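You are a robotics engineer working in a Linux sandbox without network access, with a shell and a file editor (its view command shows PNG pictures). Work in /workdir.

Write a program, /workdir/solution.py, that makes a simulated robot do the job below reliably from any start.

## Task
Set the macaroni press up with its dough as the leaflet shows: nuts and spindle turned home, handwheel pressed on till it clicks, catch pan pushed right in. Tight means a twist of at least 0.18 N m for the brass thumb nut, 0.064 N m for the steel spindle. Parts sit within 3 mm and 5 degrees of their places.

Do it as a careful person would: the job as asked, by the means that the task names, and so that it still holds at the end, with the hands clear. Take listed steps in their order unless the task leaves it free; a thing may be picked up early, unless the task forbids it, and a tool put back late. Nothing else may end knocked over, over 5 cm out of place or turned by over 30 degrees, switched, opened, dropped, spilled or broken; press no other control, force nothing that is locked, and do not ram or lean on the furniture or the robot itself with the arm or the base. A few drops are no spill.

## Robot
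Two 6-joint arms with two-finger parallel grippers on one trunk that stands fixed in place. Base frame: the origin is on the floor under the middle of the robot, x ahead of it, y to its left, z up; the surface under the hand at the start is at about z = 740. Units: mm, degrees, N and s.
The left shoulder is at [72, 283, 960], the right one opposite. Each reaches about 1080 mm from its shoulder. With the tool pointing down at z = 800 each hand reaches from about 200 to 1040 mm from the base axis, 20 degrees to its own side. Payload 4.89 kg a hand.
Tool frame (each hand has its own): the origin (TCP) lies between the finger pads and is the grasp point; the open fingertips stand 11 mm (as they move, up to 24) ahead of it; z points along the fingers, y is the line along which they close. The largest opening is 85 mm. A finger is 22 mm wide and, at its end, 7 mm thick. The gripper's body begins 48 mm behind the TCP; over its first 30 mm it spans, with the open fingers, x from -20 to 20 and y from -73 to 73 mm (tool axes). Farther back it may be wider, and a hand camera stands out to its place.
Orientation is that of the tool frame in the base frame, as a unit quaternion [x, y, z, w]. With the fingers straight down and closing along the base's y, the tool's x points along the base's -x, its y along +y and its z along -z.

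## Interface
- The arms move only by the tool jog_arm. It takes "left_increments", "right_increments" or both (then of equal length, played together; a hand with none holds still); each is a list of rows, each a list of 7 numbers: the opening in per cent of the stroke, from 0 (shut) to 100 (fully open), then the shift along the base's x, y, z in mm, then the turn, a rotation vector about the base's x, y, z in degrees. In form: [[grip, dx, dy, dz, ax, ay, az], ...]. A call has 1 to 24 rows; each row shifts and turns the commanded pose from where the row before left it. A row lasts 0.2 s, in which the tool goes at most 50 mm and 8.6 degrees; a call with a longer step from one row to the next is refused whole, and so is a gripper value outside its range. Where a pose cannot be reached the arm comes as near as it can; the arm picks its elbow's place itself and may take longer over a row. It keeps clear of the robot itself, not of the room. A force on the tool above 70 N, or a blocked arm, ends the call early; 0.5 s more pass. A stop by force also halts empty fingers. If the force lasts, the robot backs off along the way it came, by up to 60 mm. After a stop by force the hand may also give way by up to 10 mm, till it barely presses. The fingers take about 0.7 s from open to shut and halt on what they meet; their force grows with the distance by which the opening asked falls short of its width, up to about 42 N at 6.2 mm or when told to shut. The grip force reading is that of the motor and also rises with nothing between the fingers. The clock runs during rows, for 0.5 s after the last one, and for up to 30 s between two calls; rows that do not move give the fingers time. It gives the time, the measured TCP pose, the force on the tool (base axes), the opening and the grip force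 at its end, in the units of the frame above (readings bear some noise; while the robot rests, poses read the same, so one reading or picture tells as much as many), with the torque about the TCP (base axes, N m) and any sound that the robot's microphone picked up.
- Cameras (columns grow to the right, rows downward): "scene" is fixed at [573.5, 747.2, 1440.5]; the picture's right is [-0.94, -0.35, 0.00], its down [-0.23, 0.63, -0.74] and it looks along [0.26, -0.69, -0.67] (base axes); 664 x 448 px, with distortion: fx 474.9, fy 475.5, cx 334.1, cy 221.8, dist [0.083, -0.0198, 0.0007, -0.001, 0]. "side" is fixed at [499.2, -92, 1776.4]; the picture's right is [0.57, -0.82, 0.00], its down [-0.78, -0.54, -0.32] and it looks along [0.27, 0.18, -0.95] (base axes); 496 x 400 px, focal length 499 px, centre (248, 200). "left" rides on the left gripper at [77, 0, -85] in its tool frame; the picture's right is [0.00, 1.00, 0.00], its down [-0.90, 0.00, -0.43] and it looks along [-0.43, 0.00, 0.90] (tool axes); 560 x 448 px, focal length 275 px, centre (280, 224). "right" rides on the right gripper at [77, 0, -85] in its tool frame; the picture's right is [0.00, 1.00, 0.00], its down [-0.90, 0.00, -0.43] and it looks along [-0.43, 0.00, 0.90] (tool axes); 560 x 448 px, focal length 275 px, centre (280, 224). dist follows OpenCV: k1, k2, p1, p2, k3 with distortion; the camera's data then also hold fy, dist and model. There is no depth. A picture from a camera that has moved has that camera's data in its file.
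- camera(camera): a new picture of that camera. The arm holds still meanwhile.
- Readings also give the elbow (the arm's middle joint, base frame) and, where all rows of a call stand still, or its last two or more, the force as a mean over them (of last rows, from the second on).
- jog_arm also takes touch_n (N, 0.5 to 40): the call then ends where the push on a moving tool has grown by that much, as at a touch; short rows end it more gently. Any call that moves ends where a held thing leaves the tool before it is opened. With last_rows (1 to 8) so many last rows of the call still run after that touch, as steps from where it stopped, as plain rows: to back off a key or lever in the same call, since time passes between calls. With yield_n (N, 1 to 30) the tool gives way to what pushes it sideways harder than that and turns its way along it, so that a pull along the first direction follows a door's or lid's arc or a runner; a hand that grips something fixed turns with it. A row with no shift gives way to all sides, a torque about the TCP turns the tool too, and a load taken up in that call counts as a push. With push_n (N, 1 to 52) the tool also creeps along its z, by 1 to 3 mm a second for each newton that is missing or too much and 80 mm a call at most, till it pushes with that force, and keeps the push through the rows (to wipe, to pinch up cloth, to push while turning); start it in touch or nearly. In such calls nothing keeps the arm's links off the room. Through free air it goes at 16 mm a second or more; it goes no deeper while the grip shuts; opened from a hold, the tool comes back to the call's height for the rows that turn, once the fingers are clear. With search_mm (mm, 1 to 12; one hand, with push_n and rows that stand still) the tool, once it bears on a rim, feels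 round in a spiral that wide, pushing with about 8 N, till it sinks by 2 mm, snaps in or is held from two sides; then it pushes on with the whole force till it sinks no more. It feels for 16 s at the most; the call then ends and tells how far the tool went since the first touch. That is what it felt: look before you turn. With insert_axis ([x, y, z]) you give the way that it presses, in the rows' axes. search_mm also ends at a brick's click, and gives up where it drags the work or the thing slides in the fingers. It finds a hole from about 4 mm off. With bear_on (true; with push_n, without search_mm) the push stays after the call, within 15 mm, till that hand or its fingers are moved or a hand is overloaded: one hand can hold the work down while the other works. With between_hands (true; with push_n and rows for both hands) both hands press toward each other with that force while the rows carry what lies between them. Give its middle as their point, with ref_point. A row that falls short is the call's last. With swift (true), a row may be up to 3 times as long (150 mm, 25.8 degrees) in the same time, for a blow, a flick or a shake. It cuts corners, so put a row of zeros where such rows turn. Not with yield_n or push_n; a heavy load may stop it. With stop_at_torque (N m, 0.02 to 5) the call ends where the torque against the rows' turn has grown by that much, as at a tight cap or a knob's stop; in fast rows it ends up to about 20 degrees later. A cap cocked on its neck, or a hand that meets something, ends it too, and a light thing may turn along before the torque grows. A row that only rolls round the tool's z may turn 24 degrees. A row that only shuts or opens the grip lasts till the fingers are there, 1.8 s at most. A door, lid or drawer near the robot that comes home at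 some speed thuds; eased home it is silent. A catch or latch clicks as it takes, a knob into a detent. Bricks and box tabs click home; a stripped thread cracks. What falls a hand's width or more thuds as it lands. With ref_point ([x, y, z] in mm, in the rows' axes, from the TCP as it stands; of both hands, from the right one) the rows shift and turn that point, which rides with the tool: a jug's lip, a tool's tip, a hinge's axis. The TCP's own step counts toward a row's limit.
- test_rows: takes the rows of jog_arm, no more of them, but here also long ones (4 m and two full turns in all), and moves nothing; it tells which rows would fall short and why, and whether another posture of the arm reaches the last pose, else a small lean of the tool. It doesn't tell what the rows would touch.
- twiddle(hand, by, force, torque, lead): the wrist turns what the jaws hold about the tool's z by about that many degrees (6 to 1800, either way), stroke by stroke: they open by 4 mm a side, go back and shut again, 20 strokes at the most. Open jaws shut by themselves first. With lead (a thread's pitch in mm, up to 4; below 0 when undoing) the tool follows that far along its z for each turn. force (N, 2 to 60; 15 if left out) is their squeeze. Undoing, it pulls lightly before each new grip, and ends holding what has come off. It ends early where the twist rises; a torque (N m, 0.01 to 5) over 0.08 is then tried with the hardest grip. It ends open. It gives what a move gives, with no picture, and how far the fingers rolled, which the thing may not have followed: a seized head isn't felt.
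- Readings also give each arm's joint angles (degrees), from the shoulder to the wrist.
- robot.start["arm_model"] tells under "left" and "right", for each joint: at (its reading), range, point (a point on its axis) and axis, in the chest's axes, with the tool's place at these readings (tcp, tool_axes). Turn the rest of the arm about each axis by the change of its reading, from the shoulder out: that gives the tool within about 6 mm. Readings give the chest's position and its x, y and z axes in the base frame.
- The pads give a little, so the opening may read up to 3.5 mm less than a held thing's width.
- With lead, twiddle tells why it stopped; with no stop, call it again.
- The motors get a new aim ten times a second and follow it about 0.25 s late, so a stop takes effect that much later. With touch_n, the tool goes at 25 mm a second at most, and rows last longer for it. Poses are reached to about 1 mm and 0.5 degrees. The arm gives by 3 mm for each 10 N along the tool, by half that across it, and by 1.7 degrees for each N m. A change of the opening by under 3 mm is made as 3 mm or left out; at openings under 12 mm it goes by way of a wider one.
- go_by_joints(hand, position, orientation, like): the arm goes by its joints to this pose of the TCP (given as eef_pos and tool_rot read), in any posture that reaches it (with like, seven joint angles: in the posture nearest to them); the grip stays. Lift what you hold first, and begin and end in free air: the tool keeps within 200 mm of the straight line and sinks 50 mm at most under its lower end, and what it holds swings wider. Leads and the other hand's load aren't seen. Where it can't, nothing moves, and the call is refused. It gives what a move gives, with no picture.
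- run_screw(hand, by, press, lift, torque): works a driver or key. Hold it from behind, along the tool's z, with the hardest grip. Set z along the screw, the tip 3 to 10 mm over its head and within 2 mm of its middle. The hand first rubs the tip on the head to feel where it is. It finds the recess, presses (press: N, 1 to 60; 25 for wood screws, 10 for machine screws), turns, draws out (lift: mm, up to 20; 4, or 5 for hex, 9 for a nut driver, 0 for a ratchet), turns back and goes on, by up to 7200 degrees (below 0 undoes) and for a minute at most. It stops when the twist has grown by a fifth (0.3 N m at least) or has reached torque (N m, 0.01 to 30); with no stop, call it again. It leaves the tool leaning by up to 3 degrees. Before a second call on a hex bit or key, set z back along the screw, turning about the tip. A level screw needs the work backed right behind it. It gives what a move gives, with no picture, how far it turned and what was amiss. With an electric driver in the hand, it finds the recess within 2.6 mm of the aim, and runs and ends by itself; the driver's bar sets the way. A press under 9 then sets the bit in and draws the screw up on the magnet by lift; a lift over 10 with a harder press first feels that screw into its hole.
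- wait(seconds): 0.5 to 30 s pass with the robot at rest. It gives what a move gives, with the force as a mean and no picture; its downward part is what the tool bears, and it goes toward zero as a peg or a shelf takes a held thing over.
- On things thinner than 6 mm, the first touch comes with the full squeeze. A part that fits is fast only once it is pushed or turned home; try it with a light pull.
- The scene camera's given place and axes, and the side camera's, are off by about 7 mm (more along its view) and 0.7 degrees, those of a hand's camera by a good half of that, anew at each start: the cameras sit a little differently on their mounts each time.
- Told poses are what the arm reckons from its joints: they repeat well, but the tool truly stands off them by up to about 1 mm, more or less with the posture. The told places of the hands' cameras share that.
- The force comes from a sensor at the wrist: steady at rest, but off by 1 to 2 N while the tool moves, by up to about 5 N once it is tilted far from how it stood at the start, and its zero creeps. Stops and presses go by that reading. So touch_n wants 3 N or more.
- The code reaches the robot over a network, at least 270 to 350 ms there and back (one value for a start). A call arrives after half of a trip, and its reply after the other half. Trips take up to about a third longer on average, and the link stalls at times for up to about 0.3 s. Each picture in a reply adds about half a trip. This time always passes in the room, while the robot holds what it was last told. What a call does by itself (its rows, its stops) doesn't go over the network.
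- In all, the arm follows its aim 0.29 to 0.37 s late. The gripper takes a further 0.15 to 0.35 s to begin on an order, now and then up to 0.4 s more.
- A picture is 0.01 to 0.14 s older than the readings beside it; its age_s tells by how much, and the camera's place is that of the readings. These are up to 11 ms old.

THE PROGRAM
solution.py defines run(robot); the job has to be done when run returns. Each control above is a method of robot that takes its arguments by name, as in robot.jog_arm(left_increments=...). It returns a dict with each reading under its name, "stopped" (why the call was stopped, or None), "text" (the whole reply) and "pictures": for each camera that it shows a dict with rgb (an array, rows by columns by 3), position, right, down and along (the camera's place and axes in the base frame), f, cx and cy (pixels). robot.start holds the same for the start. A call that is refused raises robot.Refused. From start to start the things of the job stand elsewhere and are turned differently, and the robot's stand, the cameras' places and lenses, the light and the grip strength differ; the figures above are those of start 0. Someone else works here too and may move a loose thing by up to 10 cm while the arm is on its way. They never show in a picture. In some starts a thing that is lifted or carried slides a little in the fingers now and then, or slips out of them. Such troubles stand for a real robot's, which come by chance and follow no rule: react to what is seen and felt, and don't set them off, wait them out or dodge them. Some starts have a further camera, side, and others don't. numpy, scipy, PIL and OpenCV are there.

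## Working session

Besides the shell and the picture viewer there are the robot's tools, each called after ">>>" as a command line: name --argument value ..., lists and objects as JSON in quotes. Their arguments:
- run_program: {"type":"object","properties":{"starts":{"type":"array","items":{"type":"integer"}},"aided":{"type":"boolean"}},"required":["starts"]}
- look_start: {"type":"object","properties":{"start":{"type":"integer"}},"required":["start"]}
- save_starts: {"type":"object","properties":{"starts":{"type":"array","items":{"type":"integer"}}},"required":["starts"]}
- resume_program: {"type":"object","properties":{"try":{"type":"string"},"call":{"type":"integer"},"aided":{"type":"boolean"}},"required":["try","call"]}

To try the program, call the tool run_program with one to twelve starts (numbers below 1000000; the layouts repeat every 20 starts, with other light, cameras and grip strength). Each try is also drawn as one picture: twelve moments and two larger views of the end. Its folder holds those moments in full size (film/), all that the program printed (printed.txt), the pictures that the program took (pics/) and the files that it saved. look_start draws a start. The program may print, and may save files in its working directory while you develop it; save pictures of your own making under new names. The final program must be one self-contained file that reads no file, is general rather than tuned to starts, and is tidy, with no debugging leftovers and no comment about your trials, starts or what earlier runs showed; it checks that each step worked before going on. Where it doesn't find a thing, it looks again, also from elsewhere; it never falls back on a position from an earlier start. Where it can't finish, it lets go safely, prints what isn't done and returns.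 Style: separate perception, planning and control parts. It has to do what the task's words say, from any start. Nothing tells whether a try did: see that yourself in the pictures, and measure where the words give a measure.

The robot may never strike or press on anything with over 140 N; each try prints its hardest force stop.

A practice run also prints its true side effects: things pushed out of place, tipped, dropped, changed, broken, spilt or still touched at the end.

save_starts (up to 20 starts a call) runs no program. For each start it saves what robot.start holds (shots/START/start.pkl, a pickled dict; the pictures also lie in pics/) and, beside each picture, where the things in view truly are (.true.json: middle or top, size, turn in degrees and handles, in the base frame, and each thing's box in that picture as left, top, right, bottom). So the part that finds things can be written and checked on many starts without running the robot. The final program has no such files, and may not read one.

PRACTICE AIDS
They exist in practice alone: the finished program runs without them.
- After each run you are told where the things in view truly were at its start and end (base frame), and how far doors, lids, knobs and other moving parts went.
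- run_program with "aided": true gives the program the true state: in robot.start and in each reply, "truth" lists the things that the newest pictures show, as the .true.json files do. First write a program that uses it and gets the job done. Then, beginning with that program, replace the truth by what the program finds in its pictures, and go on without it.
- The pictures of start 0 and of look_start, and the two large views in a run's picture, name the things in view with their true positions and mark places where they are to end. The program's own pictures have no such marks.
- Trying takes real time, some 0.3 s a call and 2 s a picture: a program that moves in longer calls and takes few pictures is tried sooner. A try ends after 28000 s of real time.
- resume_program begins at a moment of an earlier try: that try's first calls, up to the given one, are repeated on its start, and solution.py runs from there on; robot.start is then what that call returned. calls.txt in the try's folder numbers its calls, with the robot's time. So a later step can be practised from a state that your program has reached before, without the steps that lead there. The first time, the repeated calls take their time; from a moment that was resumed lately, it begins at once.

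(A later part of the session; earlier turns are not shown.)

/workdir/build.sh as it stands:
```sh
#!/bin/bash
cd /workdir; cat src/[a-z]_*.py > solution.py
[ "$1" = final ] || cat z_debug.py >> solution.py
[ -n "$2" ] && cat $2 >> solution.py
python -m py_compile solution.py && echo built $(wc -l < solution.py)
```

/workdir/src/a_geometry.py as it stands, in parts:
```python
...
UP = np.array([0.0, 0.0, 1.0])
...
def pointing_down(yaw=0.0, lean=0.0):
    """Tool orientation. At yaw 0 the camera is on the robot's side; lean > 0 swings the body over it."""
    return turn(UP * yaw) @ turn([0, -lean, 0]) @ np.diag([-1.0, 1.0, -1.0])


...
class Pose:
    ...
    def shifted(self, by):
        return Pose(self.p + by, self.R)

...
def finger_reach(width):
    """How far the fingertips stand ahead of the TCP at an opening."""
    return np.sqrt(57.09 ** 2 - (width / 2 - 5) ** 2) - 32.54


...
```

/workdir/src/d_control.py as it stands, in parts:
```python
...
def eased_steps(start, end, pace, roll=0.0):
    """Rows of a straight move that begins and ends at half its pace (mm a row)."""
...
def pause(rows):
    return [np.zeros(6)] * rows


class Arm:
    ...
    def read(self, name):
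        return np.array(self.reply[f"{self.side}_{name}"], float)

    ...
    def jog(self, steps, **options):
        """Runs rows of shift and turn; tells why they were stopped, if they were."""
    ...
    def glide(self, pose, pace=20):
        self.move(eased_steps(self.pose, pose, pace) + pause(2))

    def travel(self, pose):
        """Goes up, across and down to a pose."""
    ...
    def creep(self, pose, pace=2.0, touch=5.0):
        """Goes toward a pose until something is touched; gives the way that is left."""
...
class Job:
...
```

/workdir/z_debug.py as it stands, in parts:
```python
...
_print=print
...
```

```bash
cd /workdir && for d in runs/01[5-9]_* runs/02[0-4]_*; do echo "## $d"; cut -c1-420 $d/printed.txt | head -5; done | head -150
```

```text
## runs/015_start40
53.2:53.2/0.0 50.1:50.4/0.0 47:47.2/0.1>47.2/0.1 43.9:42.4/2.2>42.4/2.2 40.8:50.8/0.0!>41.6/3.2
lift 41.6 2.8 [ 0.1  0.3 -1.9] None
52:52.4/0.1 48.9:49.7/0.1 45.8:46.4/0.0>46.4/0.0 42.7:42.8/1.6>42.8/1.4 39.6:40.8/3.7>40.8/3.3
53.2:53.6/0.0 50.1:50.4/0.1 47:47.6/0.0 43.9:43.9/1.2>43.9/1.1 40.8:41.6/2.9>41.6/2.9
## runs/015_start41
53.2:53.0/0.1 50.1:50.3/0.1 47:47.3/0.1>47.3/0.1 43.9:43.2/2.2>43.2/1.7 40.8:41.1/4.1>40.8/4.4
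lift 40.8 3.2 [ 0.2  0.  -1.5] None
52:51.7/0.2 48.9:49.0/0.1 45.8:45.9/0.3>45.9/0.3 42.7:42.5/2.7>42.5/2.1 39.6:40.5/5.0>40.5/4.3
53.2:53.0/0.1 50.1:50.0/0.0 47:47.3/0.1 43.9:45.2/0.1!>44.5/0.4 40.8:40.5/4.0>40.1/3.9
## runs/015_start42
53.2:53.2/0.2 50.1:50.5/0.1 47:47.2/0.1>47.2/0.0 43.9:42.8/2.0>42.8/1.8 40.8:40.5/3.6>40.8/4.2
lift 40.5 4.2 [ 0.6  0.1 -1.2] None
52:52.5/0.1 48.9:49.5/0.1 45.8:46.5/0.1>46.5/0.1 42.7:42.8/1.6>42.8/2.0 39.6:40.5/0.4!>40.0/1.0
53.2:53.2/0.1 50.1:50.0/0.0 47:47.2/0.2 43.9:44.0/0.1>44.0/0.2 40.8:41.2/0.2>41.2/1.3
## runs/015_start47
53.2:53.0/0.0 50.1:50.3/0.1 47:47.3/0.0>47.3/0.1 43.9:42.8/2.0>42.8/2.0 40.8:40.8/3.4>40.8/4.3
lift 40.8 4.3 [ 0.1 -0.3 -1.5] None
52:52.4/0.1 48.9:49.6/0.0 45.8:45.6/0.7>45.6/0.6 42.7:42.2/2.2>42.2/2.3 39.6:40.1/4.2>40.1/4.1
53.2:54.1/0.1 50.1:50.0/0.0 47:46.9/0.0 43.9:43.9/0.7>43.9/1.4 40.8:40.8/3.4>40.8/3.4
## runs/015_start58
53.2:53.2/0.1 50.1:50.4/0.1 47:47.2/0.1>47.2/0.1 43.9:47.2/0.0>44.4/1.0 40.8:41.2/3.1>41.2/3.1
lift 41.2 3.0 [-0.6  0.3 -1.3] None
52:51.9/0.1 48.9:49.1/0.0 45.8:46.1/0.0>46.1/0.1 42.7:42.8/1.7>42.8/1.7 39.6:40.0/4.2>40.5/4.2
53.2:53.2/0.0 50.1:50.0/0.1 47:47.2/0.1 43.9:44.4/1.3>44.4/0.6 40.8:41.2/2.8>41.2/3.2
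## runs/015_start59
53.2:53.2/0.1 50.1:50.5/0.1 47:47.2/0.0>47.2/0.1 43.9:43.2/1.9>43.2/1.6 40.8:41.3/0.0!>41.3/0.6
lift 41.3 0.0 [-0.3 -0.6 -0.3] None
52:52.4/0.1 48.9:48.3/0.0 45.8:45.6/0.1>45.6/0.1 42.7:42.4/0.1>42.4/0.1 39.6:38.3/3.1>38.3/3.0
53.2:53.7/0.1 50.1:50.5/0.0 47:47.5/0.1 43.9:44.3/0.1>44.3/0.0 40.8:40.8/0.4>40.8/0.8
## runs/016_start40
46.2:46.4/0.0 43:43.2/0.0 up 43.6/0.8 dz-1.4 True 43.2/0.0 dz-24.6 t0 False
46.2:46.4/0.1 43:43.6/1.5 up 43.2/0.0 dz-16.6 True 43.2/0.0 dz-37.2 t94 False
47.2:47.2/0.0 44:44.5/0.1 up 44.5/0.0 dz-161.6 False 44.5/0.1 dz-37.4 t94 False
47.2:47.2/0.0 44:44.5/0.1 up 44.5/0.1 dz-161.5 False 44.5/0.0 dz-37.4 t94 False
46.2:46.4/0.0 43:43.2/0.0 up 43.2/0.0 dz-161.9 False 43.2/0.1 dz-37.4 t94 False
## runs/016_start42
46.2:46.5/0.4 43:42.5/2.1 up 42.5/2.5 dz0.5 False 42.5/1.3 dz-7.3 t1 True
46.2:46.0/0.0 43:43.5/0.4 up 43.5/1.3 dz1.0 False 43.5/1.4 dz0.2 t0 False
47.2:47.2/0.1 44:42.8/1.4 up 42.8/1.1 dz0.1 False 42.8/1.9 dz-0.1 t0 False
47.2:46.8/0.0 44:44.0/0.8 up 44.0/0.1 dz-26.3 True 44.0/0.0 dz-25.1 t0 False
46.2:46.0/0.2 43:43.2/1.3 up 43.2/1.3 dz0.1 False 43.2/1.3 dz0.6 t1 False
## runs/016_start59
46.2:46.4/0.1 43:43.2/0.1! up 43.2/0.0 dz-149.9 False 43.2/0.1 dz-25.5 t0 False
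46.2:46.4/0.0 43:43.5/0.6 up 43.2/0.0 dz-150.2 False 43.2/0.1 dz-25.1 t0 False
47.2:47.5/0.1 44:44.3/0.1 up 44.3/0.1 dz-150.2 False 44.3/0.1 dz-25.7 t0 False
47.2:47.5/0.0 44:44.3/0.2 up 44.3/0.1 dz-149.7 False 44.3/0.0 dz-25.6 t0 False
46.2:46.4/0.1 43:44.0/0.9 up 43.5/0.2 dz-149.8 False 43.5/0.0 dz-25.5 t0 False
## runs/017_start40
D46.8 e1.7@91
42.4/3.9 42.4/3.6 42.4/3.8 dz-0 D46.9 e1.4@87
42.0/3.6 42.0/3.0 42.0/3.6 dz0 D46.9 e1.9@85
42.0/4.1 42.0/4.2 42.0/4.2 dz-1 D46.7 e1.4@90
41.6/4.8 41.6/3.5 41.6/4.6 dz0 D46.9 e1.5@91
## runs/017_start41
D47.2 e1.1@176
48.3/1.7! 42.2/4.9 42.2/4.0 dz0 D47.1 e1.3@174
42.2/4.6 42.2/4.7 42.2/4.2 dz1 D47.1 e1.4@170
41.1/1.2! 41.1/2.0 41.1/1.2 dz-0 D45.4 e4.6@92
## runs/017_start42
D48.6 e2.1@80
41.5/0.6! 41.5/1.4 41.5/1.0 dz2 D45.9 e4.3@92
## runs/017_start59
D43.7 e0.7@76
42.1/0.1! 42.1/0.8 42.1/0.8 dz0 D41.2 e4.6@86
## runs/018_start42
free 60.5/0.0 57.2/0.0 54.5/0.1 51.2/0.1 48.5/0.1 48.5/0.0 48.5/0.1 48.5/0.0 48.5/0.1 48.5/0.1 45.2/0.1 44.5/0.1
0 45.5/0.7,41.2/3.6>41.2/4.5 45.2/1.1,41.2/4.5>41.2/3.1 45.2/1.3,41.5/2.6>41.5/2.8 46.0/0.4,41.5/3.5>41.5/3.0 45.5/0.6,42.5/0.0!>42.8/0.5 D 42.8/0.9,40.5/0.8!>40.5/1.0 D 40.5/0.9,36.5/4.5>36.5/4.5 40.5/1.7,36.5/5.2>36.5/4.9 41.5/0.0!,38.8/10.1!>37.2/2.7 40.5/0.9,36.0/3.7>36.0/3.8 40.0/1.4,36.8/2.9>36.8/3.1 40.8/0.2,36.5/3.3>36.5/3.3 40.8/0.4,36.5/2.9>36.5/3.6 40.5/1.2,36.0/3.6>36.0/3.7
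90 45.2/1.5,40.8/3.3>40.8/3.2 45.2/0.9,41.5/2.7>41.5/2.4 46.0/0.7,41.2/2.8>41.2/3.1 45.5/1.0,41.2/3.4>41.2/3.9 45.2/0.9,42.5/1.7!>42.5/1.5 45.2/0.0,41.5/1.3>41.5/2.1 45.5/0.1,41.2/2.2>41.2/2.0 45.2/0.0,42.5/1.6>42.5/1.4 45.2/0.1,51.5/0.0!>42.5/1.0 D 42.8/1.4,40.5/1.0!>40.5/0.9 D 40.5/0.7,36.5/4.5>36.5/4.7 40.8/1.2,37.5/3.3!>37.2/1.8 40.0/0.0,36.5/2.5>36.5/3.2 40.0/0.0,36.0/3.4>36.0/3.7
## runs/018_start59
free 60.5/0.1 57.2/0.1 54.3/0.1 51.3/0.1 48.3/0.1 48.3/0.1 48.3/0.1 48.3/0.1 48.3/0.0 48.3/0.1 45.1/0.0 44.8/0.0
0 45.9/1.1,40.8/3.8>40.8/4.5 45.9/1.2,42.4/3.3!>42.4/2.4 45.6/0.3,40.5/4.2>40.8/4.3 45.6/0.9,40.8/3.7>40.8/3.7 45.6/1.2,40.8/4.2>40.8/4.3 45.6/0.5,42.1/0.1!>42.4/0.8 D 43.2/0.7,38.3/3.3>38.3/3.8 43.2/0.8,40.0/0.5!>40.0/0.4 D 40.0/0.9,37.3/1.8!>37.3/1.3 40.0/0.0,36.5/1.6>36.5/1.6 40.5/0.0,36.5/1.4>36.5/2.0 40.5/0.0,36.5/1.8>36.5/1.7 40.5/0.1,36.5/2.1>36.5/2.0 40.5/0.0,36.5/2.0>36.5/1.8
90 45.6/0.7,42.4/0.9!>42.1/0.6 D 43.2/0.6,40.0/0.0!>40.5/0.8 D 40.5/1.4,35.6/5.2>35.6/5.2 40.8/1.2,37.5/2.5!>37.3/1.1 D 36.5/1.9,34.3/4.6>34.3/4.4 36.5/2.2,34.3/4.2>34.3/4.2 36.5/2.2,34.3/3.9>34.3/4.2 38.1/0.1,33.2/5.4>33.5/5.4 36.5/1.9,34.3/4.2>34.3/3.9 38.1/0.0,33.2/5.3>33.5/5.5 36.5/1.6,34.3/4.0>34.3/4.0 36.5/2.2,34.3/4.1>34.3/4.5 38.1/0.0,33.5/6.3>33.5/6.1 37.5/1.0,35.1/1.5!>34.8/0.8 D
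## runs/019_start42
44 44.5/0.1/0.5 44.5/0.2/0.6 44.5/0.5/1.1 44.8/2.0/3.0 44.8/1.8/1.8 44.8/2.3/3.2 44.8/1.8/2.5 z40.9 t1 44.5/0.0/-0.3 dz0
43 43.5/0.0/0.9 43.5/0.2/1.1 43.5/0.4/1.0 44.0/1.4/4.6 44.5/4.1/1.3 42.0/2.6/4.2 42.5/3.7/3.7! z41.5 t1 42.0/2.3/-0.8 dz25
42 42.0/0.2/0.6 42.0/0.1/1.1 42.0/0.1/0.2 42.0/0.4/4.5 42.5/1.2/6.5 42.5/2.0/8.9 43.5/6.1/13.6 z45.2 t3 42.0/0.1/-0.6! dz0
42 41.5/0.0/0.5 41.5/0.1/0.5 41.5/0.8/1.7 42.0/0.6/6.9 42.0/1.2/6.6 42.0/1.9/10.6 42.5/2.5/13.7 z44.6 t0 41.5/0.0/0.3 dz0
41 41.2/0.1/0.8 41.2/0.0/0.7 41.2/0.7/3.1 41.2/1.5/5.4 41.2/1.8/24.0 41.5/1.4/10.3 41.5/2.3/13.5 z44.8 t0 41.2/0.1/0.2 dz0
## runs/019_start59
44 44.3/0.1/0.3 44.3/0.1/0.7 44.3/0.1/0.6 44.3/1.0/2.8 44.8/2.6/4.0 44.8/2.1/3.2 44.8/2.3/3.6 z41.4 t1 44.3/0.0/-0.1 dz0
43 43.2/0.2/0.6 43.2/0.1/1.4 43.2/0.0/0.5 43.5/1.2/2.6 43.5/1.4/5.5 43.2/1.6/0.6 43.5/2.8/3.6 z41.2 t0 43.2/0.5/-1.4 dz24
42 42.4/0.0/0.6 42.4/0.1/0.8 42.4/0.8/1.2 42.4/0.2/3.3 42.4/1.6/2.4 43.5/7.6/0.8 41.6/3.8/4.9 z42.1 t0 41.3/2.6/-1.1 dz23
42 42.4/0.0/-0.4 42.4/0.0/0.2 42.4/0.1/2.1 42.4/0.6/3.1 42.9/1.4/7.2 43.2/3.9/7.4 43.5/7.4/0.5! z40.4 t1 42.1/0.2/0.4! dz0
41 40.5/0.0/0.2 40.5/0.2/-0.3 40.5/0.2/-0.2 40.8/0.6/1.8 40.8/1.3/6.0 41.3/2.4/2.5 41.3/2.7/3.4 z41.3 t1 40.8/0.9/-1.1 dz24
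## runs/020_start42
-10 3 6.4s 26.0/0.1/0.6 time_s: 16.2 left_eef_pos: [648.8, 177.8, 815.1] left_tool_rot: [-0.085, 0.996, -0.001, -0.003] left_contact_force: [0.4, 0.3, 0.6] left_mean force: [0.74, 0.21, 0.86] left_moment: [-0.06, 0.07, 0.01] left_gripper_width: 26.0 left None [648.0, 177.0, 776.0]
-200 3 25.4s 25.5/0.0/0.7 time_s: 50.5 left_eef_pos: [647.9, 177.8, 814.2] left_tool_rot: [-0.168, 0.986, -0.004, -0.006] left_contact_force: [0.9, 0.6, 0.7] left_mean force: [0.79, 0.35, 0.47] left_moment: [-0.09, 0.14, 0.02] left_gripper_width: 25.5 left None [648.0, 177.0, 776.0]
-200 4 24.8s 25.5/0.1/0.5 time_s: 84.5 left_eef_pos: [648.7, 177.4, 813.3] left_tool_rot: [-0.172, 0.985, -0.002, 0.001] left_contact_force: [0.5, 0.0, 0.5] left_mean force: [0.46, -0.31, 0.37] left_moment: [-0.01, 0.08, 0.01] left_gripper_width: 25.5 left None [651.0, 178.0, 776.0]
## runs/021_start41
45 44.5/2.1 44.5/2.3(0)(0) 44.5/1.4(1)
45 44.9/1.8 44.9/2.0(-1)(-1) 44.9/1.6(0)
45 44.9/2.3 43.9/0.1!(-151)(-151) 44.5/0.3(-30)
44.5 46.2/0.8 44.9/0.1(-154)(-154) 44.9/0.0(-29)
44.5 43.5/2.0 43.5/2.0(-6)(-5) 43.5/2.7(-5)
## runs/021_start42
45 44.5/2.4 44.5/2.1(-0)(-0) 44.5/2.2(-1)
45 44.5/2.5 44.5/1.6(1)(1) 44.5/1.7(1)
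45 45.5/1.8 45.5/0.7(0)(0) 45.5/1.1(-0)
44.5 44.0/2.8 44.0/2.2(0)(-0) 44.0/2.3(-0)
44.5 43.5/2.9 43.2/2.4(-6)(-7) 43.2/2.5(-7)
## runs/021_start59
45 45.1/0.1 45.1/0.6!(-0)(-1) 45.1/0.6(-28)
45 45.6/0.3 45.1/0.0(-151)(-151) 45.1/0.1(-25)
45 45.6/0.1 45.6/0.1(-150)(-150) 45.6/0.0(-25)
44.5 43.2/1.6 43.2/1.3(0)(0) 43.2/1.8(-1)
44.5 43.2/1.9 43.2/1.3(1)(1) 43.2/1.4(1)
## runs/022_start59
2.2 1.9/45.1 1.9/45.1 1.9/45.1 1.8/45.1 | moving 1.8/45.1>45.1 1.9/45.1>45.1 1.8/45.1>45.1 1.9/45.1>45.1
3.05 1.9/45.1 1.8/45.1 1.8/45.1 1.8/45.1 | moving 1.8/45.6>45.6 1.9/45.6>45.6 1.9/45.6>45.6 1.8/45.6>45.6
3.3 1.9/44.3 1.8/44.3 1.8/44.3 1.8/44.3 | moving 1.9/44.3>44.3 1.9/44.3>44.3 1.9/44.3>44.3 1.9/44.3>44.3
3.6 1.8/44.3 1.8/44.3 1.9/44.3 1.9/44.3 | moving 1.4/44.3>44.3 1.4/44.3>44.3 1.3/44.3>44.3 1.3/44.3>44.3
4 1.5/44.3 1.5/44.3 1.6/44.3 1.6/44.3 | moving 1.8/44.3>44.3 1.4/44.3>44.3 1.6/44.3>44.3 1.4/44.3>44.3
## runs/023_start42
0 45.5/1.3,42.0/0.7!L D 43.2/0.8,42.5/12.0! 42.5/0.8,37.5/5.0 42.5/1.1,37.5/5.1 42.5/1.4L,37.5/4.5 42.8/0.7,37.5/5.2 42.8/0.5,37.5/5.0 42.8/0.8,42.0/13.6! 43.2/0.3,37.2/5.7 42.5/0.9,37.2/5.2 42.5/1.5,37.5/5.1 42.5/0.7,37.5/4.6
90 45.5/0.9,40.5/4.1 45.2/1.2,42.0/0.6!L D 42.8/1.4,39.5/10.6!L 42.5/0.0,38.8/2.6 42.8/0.1,38.0/3.1 42.8/0.0,42.5/0.1!L D 38.8/1.6,35.2/7.6L 39.5/1.2L,36.0/1.6!L 39.5/0.1,34.8/3.5 39.5/0.1,34.5/2.8L 39.5/0.0,35.2/2.7 40.0/0.0,35.5/2.3
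## runs/023_start59
0 45.6/0.9,40.0/5.8 45.9/0.7,41.6/3.8! 45.6/0.7L,40.0/4.9 45.9/0.9,41.6/3.5! 45.6/1.1,39.7/4.8 45.6/0.7,41.3/3.8! 45.9/0.1,41.6/2.6 45.6/0.2,39.7/4.1 45.6/0.0,41.6/0.3!L D 43.2/0.1,40.5/11.3! 42.4/0.0,36.7/2.4 42.9/0.1,38.3/1.3
90 45.1/0.8,42.4/1.4!L 45.1/0.2,41.6/1.5L 45.6/0.4,40.5/2.5L 45.1/0.0,41.6/0.7!L D 42.9/1.2,41.6/7.6! 42.9/0.7,36.5/5.6 42.4/0.7,42.1/9.1! 42.4/0.3,36.7/5.5 42.9/0.3,38.9/0.8!L D 40.0/0.7,34.0/7.9 40.0/0.2,35.6/4.5! 39.7/0.8,35.9/1.0!L D
## runs/024_start42
0 4.7s:43.2!,42.8/1.7 3.4s:41.5,41.5/1.9 3.3s:42.8,42.8/1.3 3.4s:40.8,40.8/2.2 3.3s:41.5,41.5/2.2 3.6s:40.8,40.8/2.0 3.4s:41.2,41.2/1.8 3.4s:42.5,42.5/1.2 D 3.5s:37.2,37.2/6.2 3.9s:40.0,40.0/2.2 4.2s:39.2,39.2/2.7 4.5s:40.0,40.0/1.3
90 3.4s:43.2,43.2/1.7 3.6s:42.8,42.8/1.8 4.5s:43.5!,40.8/4.3 3.3s:41.5,41.5/2.5 4.0s:42.5!,42.5/0.9 D 3.8s:39.5,39.5/2.8 4.0s:39.5,39.5/2.7 4.2s:39.5,39.5/3.7 4.4s:39.5,39.5/2.8 4.0s:39.5,39.5/3.0 4.4s:39.5,39.5/3.9 3.7s:37.5,38.0/5.2
## runs/024_start59
0 3.4s:43.2,43.2/1.9 4.3s:42.9!,42.9/0.8 D 4.0s:39.7,39.7/3.1 3.8s:38.9,38.9/3.7 4.1s:39.2!,39.2/1.2 D 4.6s:36.7!,35.6/2.1L 3.8s:36.5!,35.9/1.3 3.8s:34.8,34.8/2.2 3.6s:35.1,35.1/1.6 3.4s:35.1,35.1/2.5 3.3s:34.8,34.8/2.7 3.6s:34.8,34.8/2.1
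90 3.6s:42.4,42.4/2.2 4.9s:41.3,41.3/2.5 3.4s:41.6,41.6/2.3 3.6s:42.1,42.1/2.4 4.0s:41.6,41.6/1.8 4.0s:42.1!,42.4/0.6 D 5.6s:38.3,38.3/3.5 4.4s:40.0!,39.7/1.1 D 3.8s:35.1,35.1/5.8 3.6s:36.7,36.7/3.7 3.8s:34.8,34.8/6.9 4.2s:36.5,36.5/3.5
```

```bash
cd /workdir && cat > x_dough2.py <<'EOF'

def run(robot):
    job=Job(robot); arm=job.left; arm.scene.stand=None
    job.scene.risk=lambda *a,**k:0
    def tr(): return [t for t in arm.reply['truth'] if 'dough' in t['name'] and 'board' not in t['name']][0]
    base=np.array(tr()['centre'],float)-UP*27.5
    arm.opening=58
    arm.travel(Pose(base+UP*120,pointing_down(0)))
    def go(o):
        t=arm.reply['time_s']; arm.opening=o; st=arm.jog(pause(1))
        return f'{arm.read("gripper_width")}/{arm.read("finger_force")}'+('!' if st else '')
    level=TIP+finger_reach(47)
    out=[]
    for k,yaw in enumerate((0,90,45,-45)):
        R=pointing_down(yaw); arm.opening=58
        base=np.r_[tr()['centre'][:2],base[2]]
        if tr()['tilt']>5: break
        arm.glide(Pose(base+UP*85,R))
        if arm.creep(Pose(base+UP*level,R),4,4)>3:
            arm.glide(Pose(base+UP*85,R)); out.append('blocked'); continue
        s='dir '
        if k%2: s='stp '+go(ASK+3.3)+' '
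        s+=go(ASK); s+=','+go(ASK).split('/')[1]+','+go(ASK).split('/')[1]
        z0=tr()['centre'][2]; p0=arm.pose
        st=arm.jog(eased_steps(p0,p0.shifted(UP*14),7)+pause(8))
        s+=f' up{"!" if st else ""} {arm.read("finger_force")} dz{tr()["centre"][2]-z0-(arm.pose.p[2]-p0.p[2]):.0f}'
        arm.jog(eased_steps(arm.pose,p0,7)+pause(1))
        out.append(s); go(58); go(58); arm.glide(Pose(base+UP*85,R))
    _print(' | '.join(out))
TIP=33; ASK=43.8
EOF
./build.sh debug x_dough2.py
```

```text
built 1698
```

>>> run_program --starts '[60,61,62,63,68,72,73,75]' --aided true

```text
start 60: the program ran to its end; ended at 90 s after 47 calls; force stops 0; side effects: none; picture: runs/025_start60/film.png
truly, at the start (base frame, mm): red press stand middle [702.0, 12.0, 837.0], turned -82.0 degrees; brass macaroni die middle [622.0, 345.0, 757.0], turned 104.0 degrees; steel barrel middle [848.0, 215.0, 786.0], turned -46.0 degrees; pasta dough middle [698.0, 353.0, 776.0], turned -169.0 degrees; white plunger middle [612.0, 240.0, 761.0], turned 141.0 degrees; red press bridge middle [640.0, -209.0, 756.0], turned -88.0 degrees; steel catch pan middle [797.0, 312.0, 759.0], turned -90.0 degrees; brass thumb nut middle [729.0, -139.0, 757.0], turned -78.0 degrees; brass thumb nut middle [739.0, -235.0, 757.0], turned -106.0 degrees; steel spindle middle [811.0, -260.0, 792.0], turned -88.0 degrees; black handwheel middle [863.0, -163.0, 757.0], turned 84.0 degrees; dough board middle [740.0, 260.0, 744.0], turned -90.0 degrees; fittings board middle [730.0, -207.0, 759.0], turned -88.0 degrees; blue t-shirt middle [748.0, 604.0, 784.0], its own corners (two of the hem, then the upper outer ends) [[859.0, 608.0, 743.0], [745.0, 605.0, 741.0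], [848.0, 675.0, 741.0], [823.0, 545.0, 741.0]], the middle of its top edge [625.0, 636.0, 743.0], 12% lying open
truly, at the end (base frame, mm): red press stand middle [702.0, 12.0, 837.0], turned -82.0 degrees; brass macaroni die middle [622.0, 345.0, 757.0], turned 104.0 degrees; steel barrel middle [848.0, 215.0, 786.0], turned -46.0 degrees; pasta dough middle [698.0, 352.0, 776.0], turned -170.0 degrees; white plunger middle [611.0, 240.0, 761.0], turned 141.0 degrees; red press bridge middle [640.0, -209.0, 756.0], turned -88.0 degrees; steel catch pan middle [745.0, 283.0, 759.0], turned -91.0 degrees; brass thumb nut middle [729.0, -139.0, 757.0], turned -78.0 degrees; brass thumb nut middle [739.0, -235.0, 757.0], turned -106.0 degrees; steel spindle middle [811.0, -260.0, 792.0], turned -88.0 degrees; black handwheel middle [863.0, -163.0, 757.0], turned 84.0 degrees; dough board middle [740.0, 260.0, 744.0], turned -90.0 degrees; blue t-shirt middle [748.0, 604.0, 784.0], its own corners (two of the hem, then the upper outer ends) [[859.0, 608.0, 743.0], [745.0, 605.0, 741.0], [848.0, 675.0, 741.0], [823.0, 545.0, 741.0]], the middle of its top edge [625.0, 636.0, 743.0], 12% lying open; press leaflet middle [1016.0, 235.0, 873.0], turned -88.0 degrees; fittings board middle [730.0, -207.0, 759.0], turned -88.0 degrees
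dir 42.2/3.0,3.4,3.3 up 3.0 dz1 | stp 47.5/0.0 43.9/1.6,1.6,2.0 up 1.3 dz0 | dir 43.9/2.0,1.6,1.7 up 1.6 dz1 | stp 47.2/0.0 43.6/2.3,2.7,2.4 up 2.0 dz1

start 61: the program ran to its end; ended at 90 s after 47 calls; force stops 0; side effects: none; picture: runs/025_start61/film.png
truly, at the start (base frame, mm): red press stand middle [593.0, -23.0, 837.0], turned -7.0 degrees; brass macaroni die middle [491.0, 165.0, 757.0], turned 83.0 degrees; steel barrel middle [668.0, 176.0, 786.0], turned -95.0 degrees; pasta dough middle [494.0, 260.0, 776.0], turned 179.0 degrees; white plunger middle [586.0, 184.0, 763.0], turned -95.0 degrees; red press bridge middle [501.0, -274.0, 756.0], turned -78.0 degrees; steel catch pan middle [637.0, 291.0, 759.0], turned 49.0 degrees; brass thumb nut middle [551.0, -159.0, 752.0], turned -114.0 degrees; brass thumb nut middle [552.0, -280.0, 757.0], turned 72.0 degrees; steel spindle middle [679.0, -293.0, 792.0], turned -78.0 degrees; black handwheel middle [669.0, -216.0, 762.0], turned 43.0 degrees; fittings board middle [589.0, -256.0, 759.0], turned -78.0 degrees; dough board middle [588.0, 229.0, 744.0], turned -95.0 degrees; red napkin middle [569.0, -559.0, 758.0], its own corners [[564.0, -644.0, 741.0], [482.0, -525.0, 741.0], [512.0, -513.0, 741.0], [668.0, -526.0, 741.0]], 29% lying open; press leaflet middle [849.0, 148.0, 873.0], turned -96.0 degrees
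truly, at the end (base frame, mm): red press stand middle [593.0, -23.0, 837.0], turned -7.0 degrees; brass macaroni die middle [491.0, 165.0, 757.0], turned 83.0 degrees; steel barrel middle [668.0, 176.0, 786.0], turned -95.0 degrees; pasta dough middle [492.0, 262.0, 776.0], turned 179.0 degrees; white plunger middle [586.0, 184.0, 763.0], turned -95.0 degrees; red press bridge middle [501.0, -274.0, 756.0], turned -78.0 degrees; steel catch pan middle [637.0, 291.0, 759.0], turned 49.0 degrees; brass thumb nut middle [551.0, -159.0, 752.0], turned -114.0 degrees; brass thumb nut middle [552.0, -280.0, 757.0], turned 72.0 degrees; steel spindle middle [679.0, -293.0, 792.0], turned -78.0 degrees; black handwheel middle [669.0, -216.0, 762.0], turned 43.0 degrees; dough board middle [588.0, 229.0, 744.0], turned -95.0 degrees; blue t-shirt middle [598.0, 554.0, 784.0], its own corners (two of the hem, then the upper outer ends) [[709.0, 558.0, 743.0], [595.0, 555.0, 741.0], [698.0, 625.0, 741.0], [673.0, 495.0, 741.0]], the middle of its top edge [475.0, 586.0, 743.0], 12% lying open; fittings board middle [589.0, -256.0, 759.0], turned -78.0 degrees; press leaflet middle [849.0, 148.0, 873.0], turned -96.0 degrees; red napkin middle [569.0, -559.0, 758.0], its own corners [[564.0, -644.0, 741.0], [482.0, -525.0, 741.0], [512.0, -513.0, 741.0], [668.0, -526.0, 741.0]], 29% lying open
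dir 43.6/2.6,1.7,2.4 up 1.9 dz1 | stp 47.5/0.2 53.9/0.1!,1.0!,2.1 up 2.0 dz0 | dir 43.1/1.9,2.1,2.0 up 1.6 dz0 | stp 47.3/0.0 43.1/2.3,2.5,2.5 up 1.9 dz1

start 62: the program ran to its end; ended at 93 s after 47 calls; force stops 0; side effects: none; picture: runs/025_start62/film.png
truly, at the start (base frame, mm): red press stand middle [683.0, -131.0, 837.0], turned -164.0 degrees; brass macaroni die middle [592.0, 73.0, 757.0], turned -154.0 degrees; steel barrel middle [791.0, 34.0, 786.0], turned -137.0 degrees; pasta dough middle [649.0, 177.0, 776.0], turned -48.0 degrees; white plunger middle [701.0, 64.0, 763.0], turned -86.0 degrees; red press bridge middle [580.0, -352.0, 756.0], turned 87.0 degrees; steel catch pan middle [764.0, 200.0, 759.0], turned -101.0 degrees; brass thumb nut middle [677.0, -273.0, 757.0], turned -127.0 degrees; brass thumb nut middle [667.0, -424.0, 757.0], turned 137.0 degrees; steel spindle middle [759.0, -413.0, 792.0], turned -89.0 degrees; black handwheel middle [777.0, -342.0, 762.0], turned 97.0 degrees; fittings board middle [677.0, -360.0, 759.0], turned -89.0 degrees; dough board middle [696.0, 108.0, 744.0], turned -86.0 degrees; blue t-shirt middle [697.0, 455.0, 784.0], its own corners (two of the hem, then the upper outer ends) [[809.0, 458.0, 743.0], [695.0, 455.0, 741.0], [797.0, 526.0, 741.0], [773.0, 395.0, 741.0]], the middle of its top edge [574.0, 486.0, 743.0], 12% lying open
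truly, at the end (base frame, mm): red press stand middle [683.0, -131.0, 837.0], turned -164.0 degrees; brass macaroni die middle [592.0, 73.0, 757.0], turned -154.0 degrees; steel barrel middle [791.0, 34.0, 786.0], turned -137.0 degrees; pasta dough middle [648.0, 179.0, 776.0], turned -47.0 degrees; white plunger middle [701.0, 64.0, 763.0], turned -86.0 degrees; red press bridge middle [580.0, -352.0, 756.0], turned 87.0 degrees; steel catch pan middle [764.0, 200.0, 759.0], turned -101.0 degrees; brass thumb nut middle [677.0, -273.0, 757.0], turned -127.0 degrees; brass thumb nut middle [667.0, -424.0, 757.0], turned 137.0 degrees; steel spindle middle [759.0, -413.0, 792.0], turned -89.0 degrees; black handwheel middle [777.0, -342.0, 762.0], turned 97.0 degrees; dough board middle [696.0, 108.0, 744.0], turned -86.0 degrees; blue t-shirt middle [697.0, 455.0, 784.0], its own corners (two of the hem, then the upper outer ends) [[809.0, 458.0, 743.0], [695.0, 455.0, 741.0], [797.0, 526.0, 741.0], [773.0, 395.0, 741.0]], the middle of its top edge [574.0, 486.0, 743.0], 12% lying open; press leaflet middle [958.0, 92.0, 873.0], turned -87.0 degrees; fittings board middle [677.0, -360.0, 759.0], turned -89.0 degrees
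dir 43.2/2.4,2.6,2.0 up 2.5 dz1 | stp 47.2/0.1 44.3/1.7!,0.7,2.0 up 0.9 dz0 | dir 42.8/2.8,3.4,3.0 up 2.2 dz1 | stp 47.5/0.1 43.9/2.4!,2.1,1.6 up 1.7 dz0

start 63: the program ran to its end; ended at 93 s after 47 calls; force stops 0; side effects: none; picture: runs/025_start63/film.png
truly, at the start (base frame, mm): red press stand middle [708.0, -25.0, 837.0], turned 31.0 degrees; brass macaroni die middle [567.0, 200.0, 756.0], turned 88.0 degrees; steel barrel middle [775.0, 165.0, 786.0], turned -90.0 degrees; pasta dough middle [610.0, 300.0, 776.0], turned -74.0 degrees; white plunger middle [692.0, 165.0, 763.0], turned -90.0 degrees; red press bridge middle [596.0, -250.0, 756.0], turned 83.0 degrees; steel catch pan middle [763.0, 309.0, 758.0], turned 75.0 degrees; brass thumb nut middle [660.0, -186.0, 757.0], turned 26.0 degrees; brass thumb nut middle [694.0, -342.0, 757.0], turned -87.0 degrees; steel spindle middle [770.0, -315.0, 792.0], turned -90.0 degrees; black handwheel middle [787.0, -252.0, 762.0], turned 105.0 degrees; fittings board middle [690.0, -260.0, 759.0], turned -90.0 degrees; dough board middle [690.0, 210.0, 744.0], turned -90.0 degrees
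truly, at the end (base frame, mm): red press stand middle [708.0, -25.0, 837.0], turned 31.0 degrees; brass macaroni die middle [566.0, 200.0, 756.0], turned 88.0 degrees; steel barrel middle [775.0, 165.0, 786.0], turned -90.0 degrees; pasta dough middle [606.0, 300.0, 776.0], turned -73.0 degrees; white plunger middle [692.0, 165.0, 763.0], turned -90.0 degrees; red press bridge middle [596.0, -250.0, 756.0], turned 83.0 degrees; steel catch pan middle [763.0, 310.0, 758.0], turned 75.0 degrees; brass thumb nut middle [660.0, -186.0, 757.0], turned 26.0 degrees; brass thumb nut middle [694.0, -342.0, 757.0], turned -87.0 degrees; steel spindle middle [770.0, -315.0, 792.0], turned -90.0 degrees; black handwheel middle [787.0, -252.0, 762.0], turned 105.0 degrees; dough board middle [690.0, 210.0, 744.0], turned -90.0 degrees; blue t-shirt middle [698.0, 554.0, 784.0], its own corners (two of the hem, then the upper outer ends) [[809.0, 558.0, 743.0], [695.0, 555.0, 741.0], [798.0, 625.0, 741.0], [773.0, 495.0, 741.0]], the middle of its top edge [575.0, 586.0, 743.0], 12% lying open; fittings board middle [690.0, -260.0, 759.0], turned -90.0 degrees; press leaflet middle [966.0, 123.0, 873.0], turned -86.0 degrees
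dir 39.6/24.3,0.8!,0.9 up 1.1 dz-14 | stp 47.3/1.0 42.8/2.5,3.3,2.4 up 2.3 dz1 | dir 44.0/1.7,1.4,1.6 up 0.9 dz-1 | stp 47.3/0.1 44.9/1.7!,1.1!,0.7 up 0.8 dz-15

start 68: the program ran to its end; ended at 88 s after 47 calls; force stops 0; side effects: none; picture: runs/025_start68/film.png
truly, at the start (base frame, mm): red press stand middle [702.0, 19.0, 837.0], turned 95.0 degrees; brass macaroni die middle [561.0, 186.0, 757.0], turned 73.0 degrees; steel barrel middle [740.0, 199.0, 786.0], turned 77.0 degrees; pasta dough middle [526.0, 294.0, 776.0], turned -47.0 degrees; white plunger middle [664.0, 183.0, 763.0], turned -87.0 degrees; red press bridge middle [550.0, -210.0, 756.0], turned -90.0 degrees; steel catch pan middle [680.0, 360.0, 759.0], turned 173.0 degrees; brass thumb nut middle [630.0, -132.0, 757.0], turned -10.0 degrees; brass thumb nut middle [631.0, -338.0, 748.0], turned 57.0 degrees; steel spindle middle [720.0, -265.0, 792.0], turned -90.0 degrees; black handwheel middle [704.0, -195.0, 762.0], turned 29.0 degrees; dough board middle [640.0, 260.0, 744.0], turned -90.0 degrees; fittings board middle [640.0, -210.0, 759.0], turned -90.0 degrees; press leaflet middle [910.0, 238.0, 873.0], turned -91.0 degrees
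truly, at the end (base frame, mm): red press stand middle [702.0, 19.0, 837.0], turned 95.0 degrees; brass macaroni die middle [561.0, 186.0, 757.0], turned 73.0 degrees; steel barrel middle [740.0, 199.0, 786.0], turned 77.0 degrees; pasta dough middle [525.0, 297.0, 776.0], turned -45.0 degrees; white plunger middle [664.0, 183.0, 763.0], turned -87.0 degrees; red press bridge middle [550.0, -210.0, 756.0], turned -90.0 degrees; steel catch pan middle [680.0, 360.0, 759.0], turned 173.0 degrees; brass thumb nut middle [630.0, -132.0, 757.0], turned -10.0 degrees; brass thumb nut middle [631.0, -338.0, 748.0], turned 57.0 degrees; steel spindle middle [720.0, -265.0, 792.0], turned -90.0 degrees; black handwheel middle [704.0, -195.0, 762.0], turned 29.0 degrees; dough board middle [640.0, 260.0, 744.0], turned -90.0 degrees; blue t-shirt middle [648.0, 604.0, 784.0], its own corners (two of the hem, then the upper outer ends) [[759.0, 608.0, 743.0], [645.0, 605.0, 741.0], [748.0, 675.0, 741.0], [723.0, 545.0, 741.0]], the middle of its top edge [525.0, 636.0, 743.0], 12% lying open; fittings board middle [640.0, -210.0, 759.0], turned -90.0 degrees; press leaflet middle [910.0, 238.0, 873.0], turned -91.0 degrees
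dir 43.2/2.0,2.0,2.3 up 2.7 dz1 | stp 47.2/0.2 43.9/1.6,1.6,2.0 up 1.3 dz0 | dir 44.6/2.0,2.0,1.8 up 1.1 dz0 | stp 47.2/0.3 43.9/1.8,2.0,2.0 up 1.7 dz0

start 72: the program ran to its end; ended at 90 s after 47 calls; force stops 0; side effects: none; picture: runs/025_start72/film.png
truly, at the start (base frame, mm): red press stand middle [650.0, -37.0, 837.0], turned -158.0 degrees; brass macaroni die middle [615.0, 170.0, 757.0], turned -75.0 degrees; steel barrel middle [781.0, 166.0, 786.0], turned -145.0 degrees; pasta dough middle [578.0, 263.0, 776.0], turned -168.0 degrees; white plunger middle [690.0, 152.0, 763.0], turned -3.0 degrees; red press bridge middle [562.0, -208.0, 756.0], turned 9.0 degrees; steel catch pan middle [742.0, 307.0, 759.0], turned -109.0 degrees; brass thumb nut middle [709.0, -234.0, 757.0], turned -28.0 degrees; brass thumb nut middle [661.0, -341.0, 757.0], turned 111.0 degrees; steel spindle middle [762.0, -325.0, 792.0], turned -91.0 degrees; black handwheel middle [792.0, -242.0, 762.0], turned 13.0 degrees; fittings board middle [684.0, -268.0, 759.0], turned -91.0 degrees; dough board middle [686.0, 230.0, 744.0], turned -89.0 degrees; blue t-shirt middle [698.0, 554.0, 784.0], its own corners (two of the hem, then the upper outer ends) [[809.0, 558.0, 743.0], [695.0, 555.0, 741.0], [798.0, 625.0, 741.0], [773.0, 495.0, 741.0]], the middle of its top edge [575.0, 586.0, 743.0], 12% lying open; red napkin middle [669.0, -559.0, 758.0], its own corners [[664.0, -644.0, 741.0], [582.0, -525.0, 741.0], [612.0, -513.0, 741.0], [768.0, -526.0, 741.0]], 29% lying open; press leaflet middle [948.0, 161.0, 873.0], turned -87.0 degrees
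truly, at the end (base frame, mm): red press stand middle [650.0, -37.0, 837.0], turned -158.0 degrees; brass macaroni die middle [615.0, 170.0, 757.0], turned -75.0 degrees; steel barrel middle [781.0, 166.0, 786.0], turned -145.0 degrees; pasta dough middle [577.0, 264.0, 776.0], turned -169.0 degrees; white plunger middle [690.0, 152.0, 763.0], turned -3.0 degrees; red press bridge middle [562.0, -208.0, 756.0], turned 9.0 degrees; steel catch pan middle [742.0, 307.0, 759.0], turned -109.0 degrees; brass thumb nut middle [709.0, -234.0, 757.0], turned -28.0 degrees; brass thumb nut middle [661.0, -341.0, 757.0], turned 111.0 degrees; steel spindle middle [762.0, -325.0, 792.0], turned -91.0 degrees; black handwheel middle [792.0, -242.0, 762.0], turned 13.0 degrees; dough board middle [686.0, 230.0, 744.0], turned -89.0 degrees; fittings board middle [684.0, -268.0, 759.0], turned -91.0 degrees; blue t-shirt middle [698.0, 554.0, 784.0], its own corners (two of the hem, then the upper outer ends) [[809.0, 558.0, 743.0], [695.0, 555.0, 741.0], [798.0, 625.0, 741.0], [773.0, 495.0, 741.0]], the middle of its top edge [575.0, 586.0, 743.0], 12% lying open; press leaflet middle [948.0, 161.0, 873.0], turned -87.0 degrees; red napkin middle [669.0, -559.0, 758.0], its own corners [[664.0, -644.0, 741.0], [582.0, -525.0, 741.0], [612.0, -513.0, 741.0], [768.0, -526.0, 741.0]], 29% lying open
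dir 43.6/2.8,2.1,2.1 up 2.2 dz1 | stp 47.6/0.0 44.0/1.7,2.5,1.7 up 1.4 dz0 | dir 42.4/2.9,3.4,2.9 up 3.3 dz1 | stp 47.2/0.1 44.0/2.5!,1.5,2.2 up 2.1 dz1

start 73: the program ran to its end; ended at 92 s after 47 calls; force stops 0; side effects: none; picture: runs/025_start73/film.png
truly, at the start (base frame, mm): red press stand middle [621.0, 33.0, 837.0], turned -168.0 degrees; brass macaroni die middle [548.0, 230.0, 757.0], turned -92.0 degrees; steel barrel middle [740.0, 226.0, 786.0], turned -64.0 degrees; pasta dough middle [531.0, 323.0, 776.0], turned -17.0 degrees; white plunger middle [622.0, 212.0, 763.0], turned 29.0 degrees; red press bridge middle [550.0, -210.0, 756.0], turned -90.0 degrees; steel catch pan middle [667.0, 351.0, 759.0], turned -133.0 degrees; brass thumb nut middle [637.0, -181.0, 757.0], turned 2.0 degrees; brass thumb nut middle [610.0, -340.0, 748.0], turned 52.0 degrees; steel spindle middle [720.0, -265.0, 792.0], turned -90.0 degrees; black handwheel middle [689.0, -116.0, 762.0], turned 76.0 degrees; fittings board middle [640.0, -210.0, 759.0], turned -90.0 degrees; dough board middle [629.0, 272.0, 744.0], turned -92.0 degrees; red napkin middle [619.0, -509.0, 758.0], its own corners [[614.0, -594.0, 741.0], [532.0, -475.0, 741.0], [562.0, -463.0, 741.0], [718.0, -476.0, 741.0]], 29% lying open
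truly, at the end (base frame, mm): red press stand middle [621.0, 33.0, 837.0], turned -168.0 degrees; brass macaroni die middle [548.0, 230.0, 757.0], turned -92.0 degrees; steel barrel middle [740.0, 226.0, 786.0], turned -64.0 degrees; pasta dough middle [531.0, 323.0, 776.0], turned -18.0 degrees; white plunger middle [622.0, 212.0, 763.0], turned 29.0 degrees; red press bridge middle [550.0, -210.0, 756.0], turned -90.0 degrees; steel catch pan middle [667.0, 351.0, 759.0], turned -133.0 degrees; brass thumb nut middle [637.0, -181.0, 757.0], turned 2.0 degrees; brass thumb nut middle [610.0, -340.0, 748.0], turned 52.0 degrees; steel spindle middle [720.0, -265.0, 792.0], turned -90.0 degrees; black handwheel middle [689.0, -116.0, 762.0], turned 76.0 degrees; dough board middle [629.0, 272.0, 744.0], turned -92.0 degrees; blue t-shirt middle [648.0, 604.0, 784.0], its own corners (two of the hem, then the upper outer ends) [[759.0, 608.0, 743.0], [645.0, 605.0, 741.0], [748.0, 675.0, 741.0], [723.0, 545.0, 741.0]], the middle of its top edge [525.0, 636.0, 743.0], 12% lying open; fittings board middle [640.0, -210.0, 759.0], turned -90.0 degrees; press leaflet middle [908.0, 208.0, 873.0], turned -93.0 degrees; red napkin middle [619.0, -509.0, 758.0], its own corners [[614.0, -594.0, 741.0], [532.0, -475.0, 741.0], [562.0, -463.0, 741.0], [718.0, -476.0, 741.0]], 29% lying open
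dir 40.0/24.3,1.9!,1.2 up 1.4 dz1 | stp 47.2/0.7 44.0/2.3,1.9,1.7 up 1.6 dz1 | dir 44.0/1.4,1.7,1.6 up 1.0 dz0 | stp 47.2/0.0 42.0/5.9,1.9!,1.1 up 1.2 dz0

start 75: the program ran to its end; ended at 90 s after 47 calls; force stops 0; side effects: none; picture: runs/025_start75/film.png
truly, at the start (base frame, mm): red press stand middle [600.0, -32.0, 837.0], turned -164.0 degrees; brass macaroni die middle [616.0, 135.0, 757.0], turned -78.0 degrees; steel barrel middle [788.0, 184.0, 786.0], turned 92.0 degrees; pasta dough middle [610.0, 244.0, 776.0], turned 22.0 degrees; white plunger middle [692.0, 165.0, 763.0], turned -90.0 degrees; red press bridge middle [562.0, -262.0, 755.0], turned 48.0 degrees; steel catch pan middle [730.0, 297.0, 759.0], turned -116.0 degrees; brass thumb nut middle [668.0, -200.0, 757.0], turned 12.0 degrees; brass thumb nut middle [691.0, -332.0, 757.0], turned 119.0 degrees; steel spindle middle [770.0, -315.0, 792.0], turned -90.0 degrees; black handwheel middle [766.0, -178.0, 762.0], turned -126.0 degrees; dough board middle [690.0, 210.0, 744.0], turned -90.0 degrees; fittings board middle [690.0, -260.0, 759.0], turned -90.0 degrees; blue t-shirt middle [698.0, 554.0, 784.0], its own corners (two of the hem, then the upper outer ends) [[809.0, 558.0, 743.0], [695.0, 555.0, 741.0], [798.0, 625.0, 741.0], [773.0, 495.0, 741.0]], the middle of its top edge [575.0, 586.0, 743.0], 12% lying open
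truly, at the end (base frame, mm): red press stand middle [600.0, -32.0, 837.0], turned -164.0 degrees; brass macaroni die middle [616.0, 135.0, 757.0], turned -78.0 degrees; steel barrel middle [788.0, 184.0, 786.0], turned 92.0 degrees; pasta dough middle [612.0, 246.0, 776.0], turned 18.0 degrees; white plunger middle [692.0, 165.0, 763.0], turned -90.0 degrees; red press bridge middle [562.0, -262.0, 755.0], turned 48.0 degrees; steel catch pan middle [730.0, 297.0, 759.0], turned -116.0 degrees; brass thumb nut middle [668.0, -200.0, 757.0], turned 12.0 degrees; brass thumb nut middle [691.0, -332.0, 757.0], turned 119.0 degrees; steel spindle middle [770.0, -315.0, 792.0], turned -90.0 degrees; black handwheel middle [766.0, -178.0, 762.0], turned -126.0 degrees; dough board middle [690.0, 210.0, 744.0], turned -90.0 degrees; blue t-shirt middle [698.0, 554.0, 784.0], its own corners (two of the hem, then the upper outer ends) [[809.0, 558.0, 743.0], [695.0, 555.0, 741.0], [798.0, 625.0, 741.0], [773.0, 495.0, 741.0]], the middle of its top edge [575.0, 586.0, 743.0], 12% lying open; press leaflet middle [953.0, 131.0, 873.0], turned -89.0 degrees; fittings board middle [690.0, -260.0, 759.0], turned -90.0 degrees
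dir 44.9/0.9!,0.7,1.1 up 0.7 dz1 | stp 47.5/0.1 44.0/2.2,1.9,1.6 up 1.7 dz1 | dir 44.4/1.4,1.5,1.4 up 1.0 dz0 | stp 47.3/0.0 47.5/0.5,0.8!,0.8 up 1.1 dz-0
```

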